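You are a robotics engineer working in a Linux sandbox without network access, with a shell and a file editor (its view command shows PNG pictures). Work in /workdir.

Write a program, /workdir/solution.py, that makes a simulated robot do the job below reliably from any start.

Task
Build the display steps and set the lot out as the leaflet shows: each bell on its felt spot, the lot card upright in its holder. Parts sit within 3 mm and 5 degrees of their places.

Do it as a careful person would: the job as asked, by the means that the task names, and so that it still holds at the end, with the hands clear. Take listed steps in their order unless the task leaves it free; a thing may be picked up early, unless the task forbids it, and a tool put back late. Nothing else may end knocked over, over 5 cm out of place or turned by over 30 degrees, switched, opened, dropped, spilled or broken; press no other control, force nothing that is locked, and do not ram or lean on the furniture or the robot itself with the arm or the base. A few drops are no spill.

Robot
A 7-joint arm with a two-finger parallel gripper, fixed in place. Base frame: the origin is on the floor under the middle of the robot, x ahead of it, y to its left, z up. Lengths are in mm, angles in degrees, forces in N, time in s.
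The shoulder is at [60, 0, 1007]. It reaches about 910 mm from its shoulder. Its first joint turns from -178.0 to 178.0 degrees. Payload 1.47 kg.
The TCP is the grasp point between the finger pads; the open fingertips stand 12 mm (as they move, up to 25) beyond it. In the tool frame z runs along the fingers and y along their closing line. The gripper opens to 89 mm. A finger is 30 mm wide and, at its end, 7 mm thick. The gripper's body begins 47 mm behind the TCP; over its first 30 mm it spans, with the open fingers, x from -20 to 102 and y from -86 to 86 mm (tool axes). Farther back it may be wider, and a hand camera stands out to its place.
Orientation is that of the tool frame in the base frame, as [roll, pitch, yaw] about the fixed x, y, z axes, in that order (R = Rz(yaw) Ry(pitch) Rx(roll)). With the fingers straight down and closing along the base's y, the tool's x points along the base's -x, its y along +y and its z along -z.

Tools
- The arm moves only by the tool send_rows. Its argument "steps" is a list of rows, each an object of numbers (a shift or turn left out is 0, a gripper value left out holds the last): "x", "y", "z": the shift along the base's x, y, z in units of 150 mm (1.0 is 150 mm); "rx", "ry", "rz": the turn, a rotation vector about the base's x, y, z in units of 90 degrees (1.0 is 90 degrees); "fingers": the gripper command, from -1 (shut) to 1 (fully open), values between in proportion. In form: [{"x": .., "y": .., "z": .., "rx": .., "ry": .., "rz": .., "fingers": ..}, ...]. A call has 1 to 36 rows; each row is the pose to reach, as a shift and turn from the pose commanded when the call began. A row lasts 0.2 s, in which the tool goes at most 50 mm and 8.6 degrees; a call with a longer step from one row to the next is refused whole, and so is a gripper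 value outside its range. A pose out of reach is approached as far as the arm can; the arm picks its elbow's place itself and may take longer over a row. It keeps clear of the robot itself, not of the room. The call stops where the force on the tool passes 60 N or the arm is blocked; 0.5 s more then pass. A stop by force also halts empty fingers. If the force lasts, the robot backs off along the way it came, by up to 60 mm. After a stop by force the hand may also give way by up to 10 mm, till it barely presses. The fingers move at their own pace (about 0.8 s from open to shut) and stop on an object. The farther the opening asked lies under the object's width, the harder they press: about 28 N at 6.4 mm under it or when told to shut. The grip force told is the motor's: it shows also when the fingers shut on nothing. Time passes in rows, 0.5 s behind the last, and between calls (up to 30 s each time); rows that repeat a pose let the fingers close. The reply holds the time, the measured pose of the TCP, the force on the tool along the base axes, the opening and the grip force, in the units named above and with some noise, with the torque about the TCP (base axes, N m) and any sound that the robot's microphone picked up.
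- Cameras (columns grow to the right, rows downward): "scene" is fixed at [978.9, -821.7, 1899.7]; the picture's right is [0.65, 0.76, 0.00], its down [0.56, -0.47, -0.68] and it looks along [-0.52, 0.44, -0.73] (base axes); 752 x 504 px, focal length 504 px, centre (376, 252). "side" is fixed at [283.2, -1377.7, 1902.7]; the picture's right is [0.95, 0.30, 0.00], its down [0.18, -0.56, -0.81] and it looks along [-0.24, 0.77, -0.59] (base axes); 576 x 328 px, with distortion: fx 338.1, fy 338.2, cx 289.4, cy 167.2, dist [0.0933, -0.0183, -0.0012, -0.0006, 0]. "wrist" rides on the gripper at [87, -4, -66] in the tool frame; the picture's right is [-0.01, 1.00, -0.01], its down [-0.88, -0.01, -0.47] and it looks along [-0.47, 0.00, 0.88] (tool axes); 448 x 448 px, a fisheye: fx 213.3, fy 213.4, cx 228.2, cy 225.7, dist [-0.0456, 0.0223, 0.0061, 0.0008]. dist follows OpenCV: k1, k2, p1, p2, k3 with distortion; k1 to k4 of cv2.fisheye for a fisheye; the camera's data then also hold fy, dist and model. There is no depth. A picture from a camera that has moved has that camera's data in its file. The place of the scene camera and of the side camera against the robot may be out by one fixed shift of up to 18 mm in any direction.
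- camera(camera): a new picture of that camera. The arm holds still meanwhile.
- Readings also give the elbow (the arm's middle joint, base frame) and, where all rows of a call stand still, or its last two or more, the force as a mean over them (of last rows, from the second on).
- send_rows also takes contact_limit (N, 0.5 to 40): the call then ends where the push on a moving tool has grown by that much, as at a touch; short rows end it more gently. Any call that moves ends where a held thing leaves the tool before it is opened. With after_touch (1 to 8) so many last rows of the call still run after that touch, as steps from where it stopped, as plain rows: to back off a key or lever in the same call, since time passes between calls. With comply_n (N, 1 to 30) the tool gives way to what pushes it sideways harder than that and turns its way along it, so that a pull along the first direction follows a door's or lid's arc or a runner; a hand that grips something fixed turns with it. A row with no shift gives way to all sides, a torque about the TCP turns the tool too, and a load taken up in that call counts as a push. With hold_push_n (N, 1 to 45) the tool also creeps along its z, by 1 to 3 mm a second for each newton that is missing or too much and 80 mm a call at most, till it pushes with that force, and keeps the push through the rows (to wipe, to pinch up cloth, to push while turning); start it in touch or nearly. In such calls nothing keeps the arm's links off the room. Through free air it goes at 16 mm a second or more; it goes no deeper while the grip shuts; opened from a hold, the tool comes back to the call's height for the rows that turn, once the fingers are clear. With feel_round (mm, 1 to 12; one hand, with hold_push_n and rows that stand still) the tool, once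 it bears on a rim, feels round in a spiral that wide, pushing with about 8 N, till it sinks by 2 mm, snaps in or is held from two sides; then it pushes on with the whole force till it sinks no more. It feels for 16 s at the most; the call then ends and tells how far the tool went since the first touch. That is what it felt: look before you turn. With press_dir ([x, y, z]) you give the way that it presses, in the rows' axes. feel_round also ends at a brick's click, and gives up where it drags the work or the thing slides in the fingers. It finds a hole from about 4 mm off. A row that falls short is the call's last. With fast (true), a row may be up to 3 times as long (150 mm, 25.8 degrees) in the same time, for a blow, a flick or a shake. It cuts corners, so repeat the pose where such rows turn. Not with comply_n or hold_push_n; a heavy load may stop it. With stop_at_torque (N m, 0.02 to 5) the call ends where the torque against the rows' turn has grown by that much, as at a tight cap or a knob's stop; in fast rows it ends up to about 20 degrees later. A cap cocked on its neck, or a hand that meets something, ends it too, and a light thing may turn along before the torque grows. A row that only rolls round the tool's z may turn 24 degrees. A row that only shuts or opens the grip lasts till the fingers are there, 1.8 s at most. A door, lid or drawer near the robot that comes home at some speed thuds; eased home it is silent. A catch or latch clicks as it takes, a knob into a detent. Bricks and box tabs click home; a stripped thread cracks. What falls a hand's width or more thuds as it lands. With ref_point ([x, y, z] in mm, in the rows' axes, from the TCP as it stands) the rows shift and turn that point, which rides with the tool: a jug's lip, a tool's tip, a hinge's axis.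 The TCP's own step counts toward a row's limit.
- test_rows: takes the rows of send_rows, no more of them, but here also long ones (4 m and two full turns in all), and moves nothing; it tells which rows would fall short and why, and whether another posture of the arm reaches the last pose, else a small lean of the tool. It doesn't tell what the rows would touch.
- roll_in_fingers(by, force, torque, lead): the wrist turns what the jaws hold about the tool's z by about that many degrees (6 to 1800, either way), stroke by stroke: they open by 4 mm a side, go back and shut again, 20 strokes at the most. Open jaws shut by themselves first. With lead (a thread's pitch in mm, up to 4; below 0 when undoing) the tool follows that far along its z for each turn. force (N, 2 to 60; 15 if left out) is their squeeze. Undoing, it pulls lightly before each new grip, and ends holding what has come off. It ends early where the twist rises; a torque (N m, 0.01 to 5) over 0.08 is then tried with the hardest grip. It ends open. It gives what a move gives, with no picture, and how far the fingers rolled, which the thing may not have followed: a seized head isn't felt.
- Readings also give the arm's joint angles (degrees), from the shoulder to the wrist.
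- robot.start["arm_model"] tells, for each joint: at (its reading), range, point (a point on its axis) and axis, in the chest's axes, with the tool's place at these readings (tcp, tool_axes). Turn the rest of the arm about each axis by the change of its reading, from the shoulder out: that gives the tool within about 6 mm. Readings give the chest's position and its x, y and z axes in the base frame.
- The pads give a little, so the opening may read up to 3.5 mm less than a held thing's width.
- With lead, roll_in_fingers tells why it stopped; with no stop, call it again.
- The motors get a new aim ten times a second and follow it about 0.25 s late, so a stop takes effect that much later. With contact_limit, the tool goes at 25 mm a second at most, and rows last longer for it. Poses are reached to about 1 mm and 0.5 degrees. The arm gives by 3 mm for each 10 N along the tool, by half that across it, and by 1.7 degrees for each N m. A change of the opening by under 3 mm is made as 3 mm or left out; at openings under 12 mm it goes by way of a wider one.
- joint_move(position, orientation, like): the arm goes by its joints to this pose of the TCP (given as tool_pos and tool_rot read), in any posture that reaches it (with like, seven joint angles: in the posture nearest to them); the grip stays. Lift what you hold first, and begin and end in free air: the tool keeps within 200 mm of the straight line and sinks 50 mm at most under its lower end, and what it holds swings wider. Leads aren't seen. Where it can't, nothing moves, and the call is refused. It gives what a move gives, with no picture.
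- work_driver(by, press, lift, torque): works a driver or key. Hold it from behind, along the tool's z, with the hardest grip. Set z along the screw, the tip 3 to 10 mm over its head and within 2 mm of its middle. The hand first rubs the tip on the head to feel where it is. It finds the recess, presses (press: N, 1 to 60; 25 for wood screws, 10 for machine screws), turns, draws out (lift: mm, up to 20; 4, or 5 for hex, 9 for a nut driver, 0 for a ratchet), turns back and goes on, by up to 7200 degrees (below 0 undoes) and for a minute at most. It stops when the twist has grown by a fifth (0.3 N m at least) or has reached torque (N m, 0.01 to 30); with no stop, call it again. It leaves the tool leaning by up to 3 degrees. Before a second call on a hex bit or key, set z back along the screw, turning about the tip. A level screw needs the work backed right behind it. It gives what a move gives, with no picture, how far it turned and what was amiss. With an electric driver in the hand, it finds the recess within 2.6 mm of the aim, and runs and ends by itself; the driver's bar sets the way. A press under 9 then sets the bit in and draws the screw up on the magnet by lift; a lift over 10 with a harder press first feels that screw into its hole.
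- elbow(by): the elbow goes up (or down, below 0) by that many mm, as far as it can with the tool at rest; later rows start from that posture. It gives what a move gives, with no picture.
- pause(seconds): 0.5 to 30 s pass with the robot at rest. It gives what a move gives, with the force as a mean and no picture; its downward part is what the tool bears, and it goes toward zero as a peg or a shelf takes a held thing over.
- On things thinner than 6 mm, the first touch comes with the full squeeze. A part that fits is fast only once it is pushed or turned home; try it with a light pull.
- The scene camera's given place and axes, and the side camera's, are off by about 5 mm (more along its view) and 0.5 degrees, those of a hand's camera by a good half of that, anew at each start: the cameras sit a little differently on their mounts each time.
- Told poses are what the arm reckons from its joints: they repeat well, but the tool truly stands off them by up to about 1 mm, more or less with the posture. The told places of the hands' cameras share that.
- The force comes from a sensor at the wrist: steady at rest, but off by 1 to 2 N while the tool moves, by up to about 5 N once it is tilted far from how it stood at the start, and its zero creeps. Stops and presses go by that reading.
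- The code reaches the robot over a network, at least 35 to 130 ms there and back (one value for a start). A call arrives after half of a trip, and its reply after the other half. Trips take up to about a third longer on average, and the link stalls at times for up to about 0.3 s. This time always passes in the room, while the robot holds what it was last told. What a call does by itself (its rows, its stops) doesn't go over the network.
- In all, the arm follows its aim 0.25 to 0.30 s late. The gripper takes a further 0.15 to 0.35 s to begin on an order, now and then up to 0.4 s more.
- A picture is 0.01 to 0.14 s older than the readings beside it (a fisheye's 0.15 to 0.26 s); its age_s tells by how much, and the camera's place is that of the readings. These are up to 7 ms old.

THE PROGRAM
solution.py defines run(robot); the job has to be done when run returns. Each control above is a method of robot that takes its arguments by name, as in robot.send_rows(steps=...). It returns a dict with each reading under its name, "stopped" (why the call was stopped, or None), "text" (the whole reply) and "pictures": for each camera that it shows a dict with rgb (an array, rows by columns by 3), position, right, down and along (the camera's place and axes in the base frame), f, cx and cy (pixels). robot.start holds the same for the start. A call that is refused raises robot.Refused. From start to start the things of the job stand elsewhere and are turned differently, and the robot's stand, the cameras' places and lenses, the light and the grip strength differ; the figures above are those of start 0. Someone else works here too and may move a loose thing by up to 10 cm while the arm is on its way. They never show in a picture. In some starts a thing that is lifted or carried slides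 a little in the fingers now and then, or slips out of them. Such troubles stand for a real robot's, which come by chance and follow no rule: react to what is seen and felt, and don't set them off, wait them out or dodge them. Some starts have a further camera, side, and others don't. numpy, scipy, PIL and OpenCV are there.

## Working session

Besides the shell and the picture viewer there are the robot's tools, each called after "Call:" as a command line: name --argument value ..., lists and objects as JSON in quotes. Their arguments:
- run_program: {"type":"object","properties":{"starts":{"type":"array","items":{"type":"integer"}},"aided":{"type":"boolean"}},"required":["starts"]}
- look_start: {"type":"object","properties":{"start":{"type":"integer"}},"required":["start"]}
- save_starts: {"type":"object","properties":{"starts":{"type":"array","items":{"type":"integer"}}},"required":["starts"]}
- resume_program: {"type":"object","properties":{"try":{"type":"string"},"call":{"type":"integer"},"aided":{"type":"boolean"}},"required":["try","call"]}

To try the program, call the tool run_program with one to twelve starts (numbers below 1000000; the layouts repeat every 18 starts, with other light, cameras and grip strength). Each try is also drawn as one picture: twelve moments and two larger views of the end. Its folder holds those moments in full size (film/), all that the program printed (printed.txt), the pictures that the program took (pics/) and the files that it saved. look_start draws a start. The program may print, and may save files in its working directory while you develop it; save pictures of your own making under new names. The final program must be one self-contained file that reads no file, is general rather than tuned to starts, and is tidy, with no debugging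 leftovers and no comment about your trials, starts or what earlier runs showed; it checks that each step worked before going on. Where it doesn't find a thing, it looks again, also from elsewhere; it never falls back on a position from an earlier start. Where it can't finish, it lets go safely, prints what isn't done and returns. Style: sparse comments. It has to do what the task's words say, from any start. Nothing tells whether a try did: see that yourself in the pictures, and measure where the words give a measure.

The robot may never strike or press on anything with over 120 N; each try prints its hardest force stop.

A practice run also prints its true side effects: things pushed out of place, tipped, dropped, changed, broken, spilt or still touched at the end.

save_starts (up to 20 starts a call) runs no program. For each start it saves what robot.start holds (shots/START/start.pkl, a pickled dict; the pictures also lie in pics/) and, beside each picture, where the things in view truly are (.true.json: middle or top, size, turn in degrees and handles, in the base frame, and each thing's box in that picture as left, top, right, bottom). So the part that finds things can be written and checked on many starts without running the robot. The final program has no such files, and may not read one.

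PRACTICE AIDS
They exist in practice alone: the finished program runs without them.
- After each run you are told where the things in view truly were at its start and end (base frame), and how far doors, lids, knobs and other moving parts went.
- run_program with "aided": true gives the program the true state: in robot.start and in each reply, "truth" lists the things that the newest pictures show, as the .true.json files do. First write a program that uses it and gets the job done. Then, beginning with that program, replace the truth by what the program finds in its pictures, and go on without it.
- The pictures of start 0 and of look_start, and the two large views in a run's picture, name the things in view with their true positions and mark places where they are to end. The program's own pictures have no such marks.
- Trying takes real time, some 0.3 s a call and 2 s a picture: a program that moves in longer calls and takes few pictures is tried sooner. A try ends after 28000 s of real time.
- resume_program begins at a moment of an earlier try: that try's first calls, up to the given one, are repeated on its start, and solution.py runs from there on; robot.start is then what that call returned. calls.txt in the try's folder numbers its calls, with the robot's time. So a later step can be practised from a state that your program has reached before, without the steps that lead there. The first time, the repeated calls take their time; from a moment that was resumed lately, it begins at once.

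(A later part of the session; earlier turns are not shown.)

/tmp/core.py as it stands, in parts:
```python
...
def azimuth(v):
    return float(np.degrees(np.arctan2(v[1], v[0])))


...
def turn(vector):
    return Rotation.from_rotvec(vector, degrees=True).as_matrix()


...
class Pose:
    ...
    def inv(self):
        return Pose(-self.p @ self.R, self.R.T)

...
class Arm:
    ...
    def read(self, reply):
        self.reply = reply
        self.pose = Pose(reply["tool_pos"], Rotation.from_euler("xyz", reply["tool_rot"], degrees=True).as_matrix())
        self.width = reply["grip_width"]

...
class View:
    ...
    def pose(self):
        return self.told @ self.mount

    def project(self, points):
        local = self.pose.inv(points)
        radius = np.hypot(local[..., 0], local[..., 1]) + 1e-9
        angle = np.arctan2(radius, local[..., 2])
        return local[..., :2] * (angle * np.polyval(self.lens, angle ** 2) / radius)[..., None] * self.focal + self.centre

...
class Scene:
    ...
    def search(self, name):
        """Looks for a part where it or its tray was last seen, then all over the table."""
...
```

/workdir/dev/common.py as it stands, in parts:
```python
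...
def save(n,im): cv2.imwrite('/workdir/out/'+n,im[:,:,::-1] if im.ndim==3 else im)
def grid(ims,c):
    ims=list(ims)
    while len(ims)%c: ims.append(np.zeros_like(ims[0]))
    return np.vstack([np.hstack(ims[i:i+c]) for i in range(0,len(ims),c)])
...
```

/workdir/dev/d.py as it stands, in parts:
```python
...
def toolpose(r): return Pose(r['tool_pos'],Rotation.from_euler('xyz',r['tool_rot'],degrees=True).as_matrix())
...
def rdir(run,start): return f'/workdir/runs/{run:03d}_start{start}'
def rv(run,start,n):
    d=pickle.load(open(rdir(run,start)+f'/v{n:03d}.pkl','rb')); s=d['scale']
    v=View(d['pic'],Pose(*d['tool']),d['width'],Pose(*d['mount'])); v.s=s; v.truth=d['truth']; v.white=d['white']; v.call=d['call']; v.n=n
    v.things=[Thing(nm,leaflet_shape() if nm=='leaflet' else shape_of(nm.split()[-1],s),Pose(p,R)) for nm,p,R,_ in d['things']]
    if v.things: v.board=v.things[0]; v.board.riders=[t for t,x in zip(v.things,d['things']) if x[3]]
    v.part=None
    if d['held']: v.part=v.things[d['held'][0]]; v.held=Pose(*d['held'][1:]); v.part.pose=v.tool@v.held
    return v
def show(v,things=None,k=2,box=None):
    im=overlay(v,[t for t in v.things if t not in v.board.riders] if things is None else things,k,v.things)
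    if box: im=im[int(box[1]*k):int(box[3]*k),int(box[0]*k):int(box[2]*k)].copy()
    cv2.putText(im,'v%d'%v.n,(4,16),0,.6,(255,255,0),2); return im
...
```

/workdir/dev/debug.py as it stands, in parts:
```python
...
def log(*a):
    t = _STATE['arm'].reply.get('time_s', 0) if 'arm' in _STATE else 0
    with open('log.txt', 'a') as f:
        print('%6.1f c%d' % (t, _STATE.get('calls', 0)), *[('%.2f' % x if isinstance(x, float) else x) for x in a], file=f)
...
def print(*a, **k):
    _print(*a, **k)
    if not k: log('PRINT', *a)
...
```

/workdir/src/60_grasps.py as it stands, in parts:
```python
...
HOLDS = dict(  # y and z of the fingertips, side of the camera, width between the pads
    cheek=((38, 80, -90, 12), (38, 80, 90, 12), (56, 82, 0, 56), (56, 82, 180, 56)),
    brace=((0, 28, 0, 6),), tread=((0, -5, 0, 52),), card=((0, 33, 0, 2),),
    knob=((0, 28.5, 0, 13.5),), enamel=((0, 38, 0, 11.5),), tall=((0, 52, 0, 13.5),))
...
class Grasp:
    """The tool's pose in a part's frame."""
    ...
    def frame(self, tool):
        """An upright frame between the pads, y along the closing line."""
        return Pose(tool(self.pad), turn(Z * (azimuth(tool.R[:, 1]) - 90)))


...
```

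```bash
cd /workdir/dev && grep "touch" ../runs/018_start27/log.txt | sed -n 1,3p; grep -A6 "spot.*tread" ../runs/018_start24/log.txt | sed -n 9,16p | cut -c1-110; python3 - <<'EOF'
from d import *
import re
n=[int(m) for m in re.findall(r'spot v(\d+) tread',open(rdir(18,24)+'/log.txt').read())][1]
ims=[show(rv(18,18,118),k=1),show(rv(18,19,115),k=1),show(rv(18,27,19),k=1)]+[show(rv(18,24,k),[] if k<=n else None,k=1) for k in (n-2,n,n+1)]
save('a.png',grid(ims,3))
print([t for t in rv(18,27,19).truth if 'cheek' in t['name']][:1], [t for t in rv(18,24,n).truth if 'tread' in t['name'] and t['centre'][2]<760])
EOF
```

```text
 137.3 c85 touch cheek [ 0.1 -0.1  4.5] 
 139.2 c87 touch cheek [ 0.2 -0.1 29.6] 
 141.3 c89 touch cheek [-0.6  0.2 29.8] 
 343.9 c248 spot v52 tread
 356.0 c257 spot v55 tread tread 0.74 [ 71. 498. 745.] 0 tread 0.58 [389. 193. 732.] 0
 365.6 c262   confirm v56 tread True 0.51 [2.07 0.29 0.01] -0.00
 368.3 c265   confirm v57 tread False 0.45 [0. 0. 0.] 0.00
 368.3 c265 PRINT Setting the tread: the tread is not where it was.
 377.7 c273   confirm v58 tread True 0.88 [-0.51 -0.03  0.  ] -0.08
 380.4 c276   confirm v59 tread True 0.88 [-0.22 -0.09 -0.01] 0.05
 389.2 c284 pick tread w -0.31 lean 0 side 0 [0.1 0.3 0.1]
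[{'name': 'stepped cheek', 'centre': [436.0, 40.0, 750.0], 'size': [11.0, 156.0, 110.0], 'yaw': -134.0, 'tilt': 103, 'foot_top_z': [728.0, 771.0]}] [{'name': 'display tread', 'centre': [71.0, 497.0, 750.0], 'size': [188.0, 49.0, 8.0], 'yaw': 141.0, 'tilt': 0, 'foot_top_z': [746.0, 754.0]}, {'name': 'display tread', 'centre': [391.0, 191.0, 749.0], 'size': [188.0, 49.0, 8.0], 'yaw': 11.0, 'tilt': 32, 'foot_top_z': [732.0, 765.0]}]
```

View /workdir/out/a.png

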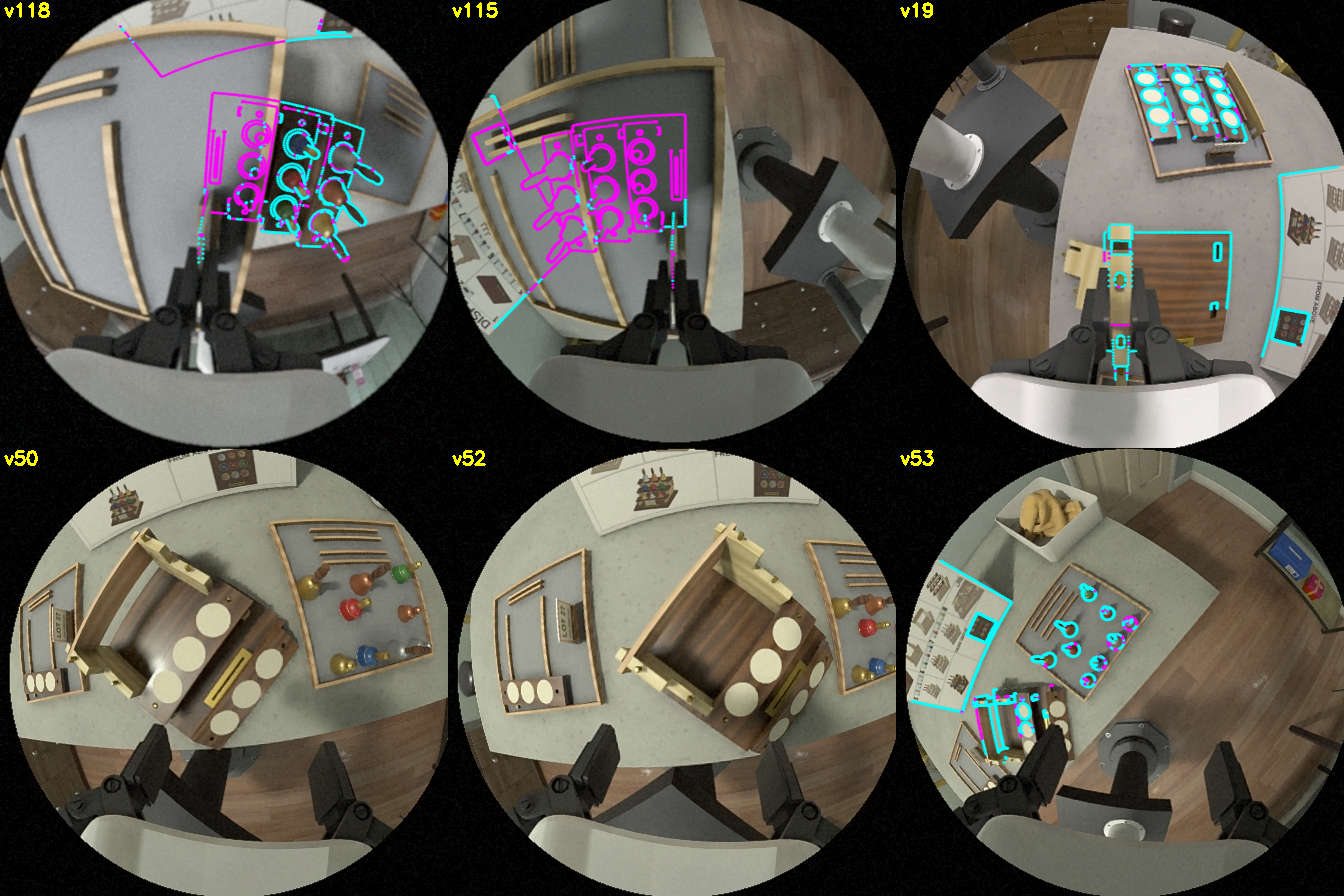

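```bash
cd /workdir/dev && cat > forces.py <<'EOF'
import re,glob,sys,numpy as np
np.set_printoptions(precision=2,suppress=True)
kind=sys.argv[2]
for d in sorted(glob.glob('/workdir/runs/'+sys.argv[1])):
    R={int(l.split()[0]):l for l in open(d+'/replies.txt')}
    g=lambda c,k:np.array(eval(re.search(k+r': (\[.*?\])',R[c])[1]))
    for l in open(d+'/log.txt'):
        w=l.split()
        if w[2:3]==['pick'] and kind in w:
            c=int(w[1][1:]); out=[]
            for k in range(c-2,c+6):
                if k in R and 'camera' not in R[k][:14]:
                    f=g(k,'mean force' if 'mean force' in R[k] else 'contact_force'); out.append('%.1f,%.1f,%.2f'%(np.hypot(*f[:2]),f[2],np.linalg.norm(g(k,'wrist_torque'))))
            print(d[-11:],c,' '.join(w[w.index('lean'):]),*out)
EOF
python3 forces.py "01[378]_*" card; grep -E "PRINT|STOP|TEXT|pick|touch" ../runs/018_start19/log.txt | tail -14 | cut -c1-100 | head -8
```

```text
/013_start1 710 lean 30 side 0 [-0.3 0.5 -0.2] 0.2,-0.1,0.02 0.4,0.1,0.05 0.7,-0.3,0.07 0.5,-0.6,0.03 0.2,-0.8,0.04 0.1,-0.5,0.04 0.1,-0.3,0.03
013_start11 568 lean 0 side 0 [-0. 0.3 -0. ] 0.5,0.4,0.08 0.5,0.4,0.09 0.4,0.3,0.08 0.4,0.3,0.08 0.5,0.3,0.09 0.5,0.2,0.08 0.5,0.2,0.07
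013_start11 602 lean 0 side 0 [0.2 0.6 0.6] 0.6,0.4,0.10 0.7,0.5,0.11 0.5,0.2,0.09 0.4,-0.1,0.08 0.5,-0.1,0.08 0.5,0.1,0.08 0.5,0.3,0.09
013_start12 570 lean 25 side 0 [-0.5 0.1 -0.2] 0.9,-0.3,0.14 1.0,-0.3,0.15 0.9,-0.2,0.13 1.0,-0.5,0.15 0.8,-0.1,0.13 0.5,-0.2,0.09 0.7,0.1,0.13
013_start13 578 lean 25 side 0 [0.3 0.3 0.9] 0.5,0.5,0.12 0.6,0.6,0.12 0.5,0.5,0.11 0.4,0.3,0.09 0.3,0.2,0.04 0.4,0.7,0.10 0.6,0.6,0.10
013_start15 567 lean 30 side 0 [-0. 0.2 0.3] 1.1,0.3,0.18 1.2,0.3,0.16 1.0,0.1,0.16 1.1,-0.1,0.17 1.5,0.1,0.21 1.6,0.4,0.21 0.9,-0.2,0.10
013_start16 612 lean 30 side 0 [0.4 0.1 0.1] 2.3,-0.5,0.30 2.7,-0.5,0.29 2.1,-0.6,0.32 2.5,-0.5,0.39 2.2,-0.6,0.36 2.1,-0.8,0.34 2.1,-0.7,0.34
013_start17 633 lean 30 side 0 [ 0.8 -0.3 0.6] 0.8,-0.1,0.13 0.9,-0.0,0.13 0.7,0.1,0.14 0.7,-0.2,0.11 1.0,-0.4,0.13 0.7,-0.3,0.14 0.7,-0.3,0.14
/013_start3 575 lean 30 side 0 [ 0.4 -0.3 -0.1] 0.4,0.4,0.02 0.3,0.4,0.03 0.7,0.4,0.07 0.4,0.2,0.06 0.6,0.3,0.08 0.3,0.3,0.01 0.3,0.2,0.02
/013_start5 589 lean 0 side 0 [-0. 0.2 -0.4] 0.1,-0.3,0.02 0.1,-0.3,0.03 0.1,-0.7,0.02 0.1,-0.7,0.04 0.1,-0.6,0.02 0.1,-0.5,0.03 0.1,-0.4,0.04
/013_start6 611 lean 30 side 0 [-0.5 -0.3 -0.2] 0.3,-0.1,0.05 0.3,-0.1,0.05 0.2,0.0,0.04 0.3,0.0,0.04 0.2,0.0,0.06 0.2,-0.3,0.06 0.2,-0.1,0.05
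/013_start9 615 lean 30 side 0 [-0.2 0.1 0.5] 0.8,0.5,0.11 0.9,0.5,0.12 0.5,0.3,0.07 0.7,0.4,0.11 0.5,0.5,0.10 0.6,0.4,0.10 0.5,0.3,0.06
017_start14 88 lean 0 side 0 [ 0.1 0.3 -0.2] 0.9,-0.1,0.08 0.9,-0.1,0.06 0.5,-0.2,0.09 0.4,-0.4,0.10 0.5,-0.4,0.07 0.8,-0.1,0.12 0.5,-0.3,0.09
017_start14 124 lean 0 side 0 [-0.5 0.2 0.2] 0.7,-0.1,0.11 0.7,-0.1,0.09 0.7,-0.4,0.10 0.6,-0.2,0.10 0.5,-1.0,0.08 0.6,-0.2,0.10 0.6,-0.4,0.08
018_start18 589 lean 0 side 0 [-0.2 -0.4 0.3] 0.1,0.5,0.21 0.1,0.5,0.24 0.5,-3.3,0.33 0.6,-3.4,0.47 0.2,-3.7,0.43 0.4,-3.3,0.44 0.4,-3.4,0.45
018_start18 654 lean 0 side 0 [ 0. -0.3 0. ] 0.9,0.5,0.12 1.0,0.5,0.12 0.3,-4.1,0.44 0.4,-3.2,0.43 0.6,-3.5,0.48 0.4,-3.4,0.44 0.4,-3.4,0.44
018_start18 719 lean 0 side 0 [-0.1 -0. 0.2] 0.7,0.4,0.13 0.6,0.4,0.07 0.9,0.1,0.12 0.5,0.1,0.08 0.5,0.0,0.08 1.0,0.1,0.15 0.7,0.3,0.11
018_start19 618 lean 0 side 0 [ 0.6 0.9 -0.2] 0.5,-0.3,0.27 0.5,-0.3,0.27 0.5,-3.8,0.23 0.3,-3.7,0.27 0.6,-3.7,0.24 0.4,-3.7,0.33 0.5,-3.8,0.40
018_start19 684 lean 0 side 0 [-0.6 -0.6 -0.1] 0.4,-0.4,0.19 0.5,-0.4,0.19 0.2,-0.5,0.02 0.2,-0.5,0.08 0.2,-0.5,0.04 0.3,-0.5,0.09 0.4,-0.5,0.09
018_start19 726 lean 0 side 0 [-0.5 -0.9 -0.3] 0.7,-0.2,0.09 0.8,-0.2,0.07 0.4,-0.3,0.09 0.2,-0.8,0.06 0.5,-0.8,0.10 0.3,-0.3,0.08 0.4,-0.5,0.08
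018_start20 582 lean 0 side 0 [ 1.5 0.5 -0.3] 0.9,-0.9,0.05 1.0,-0.9,0.07 0.6,-1.2,0.11 0.4,-0.9,0.08 0.8,-1.4,0.14 0.4,-0.9,0.06 0.5,-0.9,0.11
018_start21 560 lean 0 side 0 [ 0.7 0.1 -0. ] 0.4,0.4,0.04 0.6,0.4,0.01 0.1,0.2,0.04 0.5,0.3,0.09 0.3,0.2,0.04 0.1,0.1,0.01 0.2,0.2,0.02
018_start22 570 lean 20 side 0 [-0. -0.1 0.3] 1.0,0.2,0.04 1.1,0.2,0.04 0.1,-0.1,0.04 0.1,0.1,0.04 0.1,0.0,0.04 0.0,0.2,0.03 0.0,0.2,0.04
018_start23 566 lean 0 side 0 [-0.2 -0.3 0.1] 0.4,0.5,0.15 0.4,0.5,0.15 0.7,0.3,0.13 0.5,0.6,0.11 0.7,0.0,0.10 0.9,0.3,0.14 0.8,0.4,0.14
018_start25 595 lean 0 side 0 [0.1 0.4 0.4] 0.7,0.3,0.03 0.9,0.3,0.06 0.0,0.4,0.01 0.2,0.1,0.03 0.3,-0.5,0.04 0.4,0.0,0.06 0.3,0.3,0.05
018_start26 567 lean 0 side 0 [-0.2 0. 0.5] 0.5,-0.1,0.04 0.6,-0.2,0.02 0.6,-0.2,0.09 0.2,0.0,0.03 0.2,-0.4,0.04 0.2,-0.3,0.03 0.1,-0.2,0.01
018_start28 580 lean 0 side 0 [-0.5 0.4 -0.2] 0.6,0.1,0.04 0.8,0.1,0.11 0.3,-0.1,0.05 0.5,0.1,0.08 0.1,-0.1,0.02 0.2,-0.1,0.04 0.3,-0.1,0.10
018_start29 591 lean 0 side 0 [ 0. 0.3 -0.5] 0.4,0.3,0.09 0.4,0.3,0.07 0.6,0.2,0.09 0.6,0.0,0.09 0.4,-0.1,0.07 0.3,0.4,0.05 0.4,0.2,0.06
 889.4 c632 PRINT Setting the card: the board is not where it was.
 899.7 c636 PRINT Setting the card: the board is not where it was.
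 909.5 c640 PRINT Setting the card: the board is not where it was.
 919.6 c644 PRINT Setting the card: the board is not where it was.
 939.3 c648 touch card [1.6 0.4 5.1] 
 984.5 c684 pick card w 0.00 lean 0 side 0 [-0.6 -0.6 -0.1]
 984.5 c685 STOPPED stopped in row 4: the held thing left the tool; the commanded pose is now the me
 986.0 c685 PRINT Setting the card: the part slipped out of the fingers.
```

```bash
cd /workdir/dev && cat > t33.py <<'EOF'
from d import *
import re
for dd in sorted(glob.glob('/workdir/runs/018_*')):
    R={int(l.split()[0]):l for l in open(dd+'/replies.txt')}
    g=lambda c,k:np.array(eval(re.search(k+r': (\[.*?\])',R[c])[1]))
    for l in open(dd+'/log.txt'):
        w=l.split()
        if w[2:4]==['pick','card']:
            c=int(w[1][1:]); P=[toolpose(dict(tool_pos=g(k,'tool_pos'),tool_rot=g(k,'tool_rot'))) for k in (c-4,c-1,c+1)]
            F=turn(Z*(azimuth(P[1].R[:,1])-90))
            print(dd[-2:],c,'torque',(g(c-1,'wrist_torque')-g(c-4,'wrist_torque'))@F,'force',(g(c-1,'mean force')-g(c-4,'contact_force'))@F,'roll',*['%.2f'%np.degrees(p.R[2,1]) for p in P],'moved',((P[1].p-P[0].p)@F)[:2],((P[2].p-P[1].p)@F)[:2],'Fz %.1f'%(g(c+1,'contact_force')-g(c-1,'mean force'))[2])
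ims=[]
for run,st,n in ((18,18,112),(18,18,113),(18,18,114),(18,18,116),(18,18,117)):
    v=rv(run,st,n); c=[t for t in rv(18,18,116).things if t.kind=='card'][0]
    q=v.project(c.pose(Z*15)).clip(55,390); ims.append(show(v,[],3,(q[0]//1-40,q[1]//1-55,q[0]//1+40,q[1]//1+55)))
save('a.png',grid(ims,5))
EOF
python3 t33.py
```

```text
18 589 torque [0.09 0.05 0.21] force [ 0.19 -0.01  0.15] roll -0.20 -0.20 0.00 moved [ 0.25 -0.33] [0.41 0.69] Fz -3.8
18 654 torque [ 0.01 -0.02  0.1 ] force [ 0.67 -0.44  0.09] roll -0.10 -0.10 0.10 moved [ 0.22 -0.04] [0. 0.] Fz -4.6
18 719 torque [-0.02 -0.02 -0.02] force [-0.05 -0.09 -0.11] roll 0.00 0.00 0.00 moved [0. 0.] [0.2 0.1] Fz -0.3
19 618 torque [ 0.01 -0.01  0.23] force [ 0.63 -0.66  0.01] roll -0.10 -0.10 0.10 moved [ 0.14 -0.14] [-0.15  0.42] Fz -3.5
19 684 torque [-0.01  0.01  0.16] force [ 0.49 -0.6  -0.03] roll -0.10 -0.20 -0.10 moved [ 0.08 -0.21] [-0.02  0.42] Fz -0.1
19 726 torque [ 0.02 -0.03  0.01] force [-0.13  0.46 -0.13] roll 0.20 0.20 0.20 moved [0.07 0.07] [ 0.   -0.14] Fz -0.1
20 582 torque [0.03 0.01 0.02] force [0.01 0.7  0.14] roll 0.20 0.30 0.20 moved [-0.07  0.07] [-0.24  0.86] Fz -0.3
21 560 torque [ 0.03 -0.05  0.  ] force [-0.34  0.45  0.06] roll -0.00 -0.00 -0.10 moved [0.01 0.14] [0.44 0.27] Fz -0.2
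22 570 torque [0.02 0.03 0.01] force [ 0.08  0.78 -0.02] roll -0.00 0.09 -0.00 moved [-0.03  0.14] [ 0.46 -0.77] Fz -0.3
23 566 torque [ 0.03 -0.    0.01] force [-0.05  0.57 -0.03] roll 0.00 0.00 0.00 moved [0.   0.14] [ 0.69 -0.59] Fz -0.2
25 595 torque [-0.03  0.04  0.02] force [ 0.07 -0.95  0.01] roll -0.00 -0.10 -0.00 moved [ 0.06 -0.22] [-0.01 -0.14] Fz 0.1
26 567 torque [ 0.06  0.   -0.01] force [-0.05  0.39  0.03] roll 0.10 0.10 0.10 moved [-0.    0.14] [-0.14 -0.  ] Fz -0.0
28 580 torque [-0.06  0.03  0.01] force [ 0.18 -1.04  0.09] roll -0.20 -0.30 -0.20 moved [ 0.03 -0.22] [ 0.37 -0.45] Fz -0.2
29 591 torque [-0.02  0.01  0.01] force [0.17 0.15 0.21] roll -0.10 -0.10 -0.10 moved [0. 0.] [ 0.22 -0.45] Fz -0.1
```

View /workdir/out/a.png

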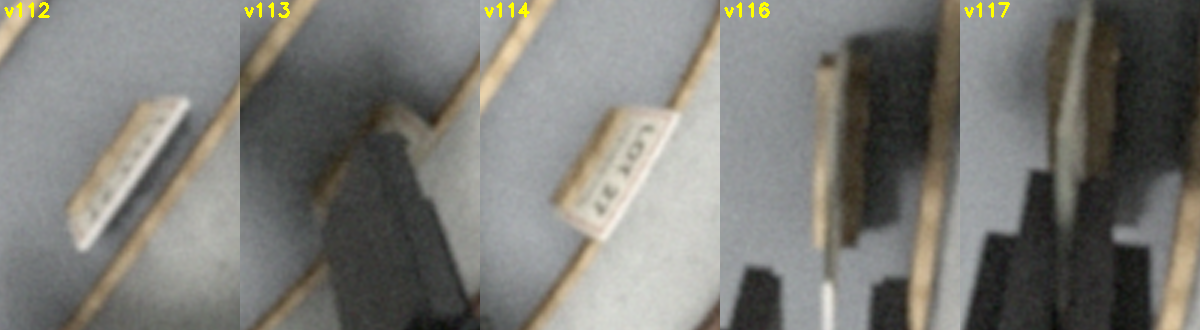

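```bash
cd /workdir/dev && cat > t34.py <<'EOF'
from d import *
import re
W={}; ims=[]
for dd in sorted(glob.glob('/workdir/runs/01[38]_*')):
    run=int(dd.split('/')[-1][:3]); st=int(dd.split('start')[1])
    R={int(l.split()[0]):l for l in open(dd+'/replies.txt')}
    g=lambda c,k:np.array(eval(re.search(k+r': (\[.*?\])',R[c])[1]))
    for l in open(dd+'/log.txt'):
        w=l.split()
        if w[2:3]==['confirm']: n=int(w[3][1:]); kind=w[4]
        if w[2:3]==['pick'] and w[3] in('cheek','brace','tread') and run==18:
            c=int(w[1][1:]); W.setdefault(w[3],[]).append(((g(c-1,'wrist_torque')-g(c-4,'wrist_torque'))[2],(g(c+2,'contact_force')-g(c-4,'contact_force'))[2]))
        if w[2:4]==['touch','None'] and kind=='tread':
            c=int(w[1][1:]); v=rv(run,st,n); F=Grasp('knob',HOLDS['knob'][0],0,1).frame(v.tool)
            ys=sorted(F.inv(t['centre'])[1].round() for t in v.truth if t['name'] in('display tread',) and np.linalg.norm(F.inv(t['centre'])[:2])<160)
            print(run,st,c,'treads at',ys,'w %.0f'%(52*v.s),'force',(g(c,'contact_force')-g(c-1,'contact_force'))@F.R,'torque',(g(c,'wrist_torque')-g(c-1,'wrist_torque'))@F.R,'moved',(g(c,'tool_pos')-g(c-1,'tool_pos'))@F.R)
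            ims.append(show(rv(run,st,n+1),[],2,(130,210,330,350)))
for k,a in W.items(): a=np.array(a); print(k,'twist',np.sort(a[:,0])[[0,1,-2,-1]],'weight',np.percentile(a[:,1],[0,50,100]))
save('a.png',grid(ims,3))
EOF
python3 t34.py
```

```text
13 1 253 treads at [np.float64(1.0), np.float64(62.0), np.float64(132.0)] w 49 force [-0.35  0.08  0.2 ] torque [ 0.03 -0.06  0.  ] moved [ 0.3   0.41 -1.7 ]
13 14 168 treads at [np.float64(-1.0), np.float64(73.0), np.float64(145.0)] w 51 force [0.66 0.69 1.4 ] torque [-0.01  0.05 -0.01] moved [-0.69  0.88 -2.1 ]
13 6 194 treads at [np.float64(-1.0), np.float64(62.0)] w 49 force [ 0.03 -0.22  0.6 ] torque [ 0.05 -0.    0.01] moved [ 0.03  0.5  -1.7 ]
13 9 159 treads at [np.float64(1.0), np.float64(75.0), np.float64(147.0)] w 48 force [-0.03 -0.14  0.8 ] torque [-0.04 -0.    0.01] moved [-0.02  0.22 -0.9 ]
13 9 255 treads at [np.float64(-0.0)] w 48 force [0.  0.  0.2] torque [ 0.02 -0.01  0.  ] moved [-0.11  0.75 -1.4 ]
18 19 181 treads at [np.float64(-1.0), np.float64(60.0), np.float64(130.0)] w 49 force [-0.05  0.64  0.6 ] torque [-0.05 -0.01  0.  ] moved [ 0.16  0.7  -0.8 ]
18 24 189 treads at [np.float64(-69.0), np.float64(-0.0), np.float64(62.0)] w 49 force [-0.05  0.44  1.  ] torque [ 0.03 -0.01 -0.02] moved [-0.3   0.64 -2.3 ]
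18 28 187 treads at [np.float64(0.0), np.float64(66.0), np.float64(140.0)] w 51 force [ 0.06 -0.13  0.1 ] torque [ 0.02 -0.01  0.  ] moved [-0.09  0.35 -2.2 ]
cheek twist [-0.02 -0.02  0.03  0.03] weight [-1.5 -0.9 -0.1]
brace twist [-0.02 -0.01  0.    0.01] weight [-1.6 -0.6  0.2]
tread twist [-0.04 -0.02  0.05  0.06] weight [-2.7 -0.8  0.3]
```

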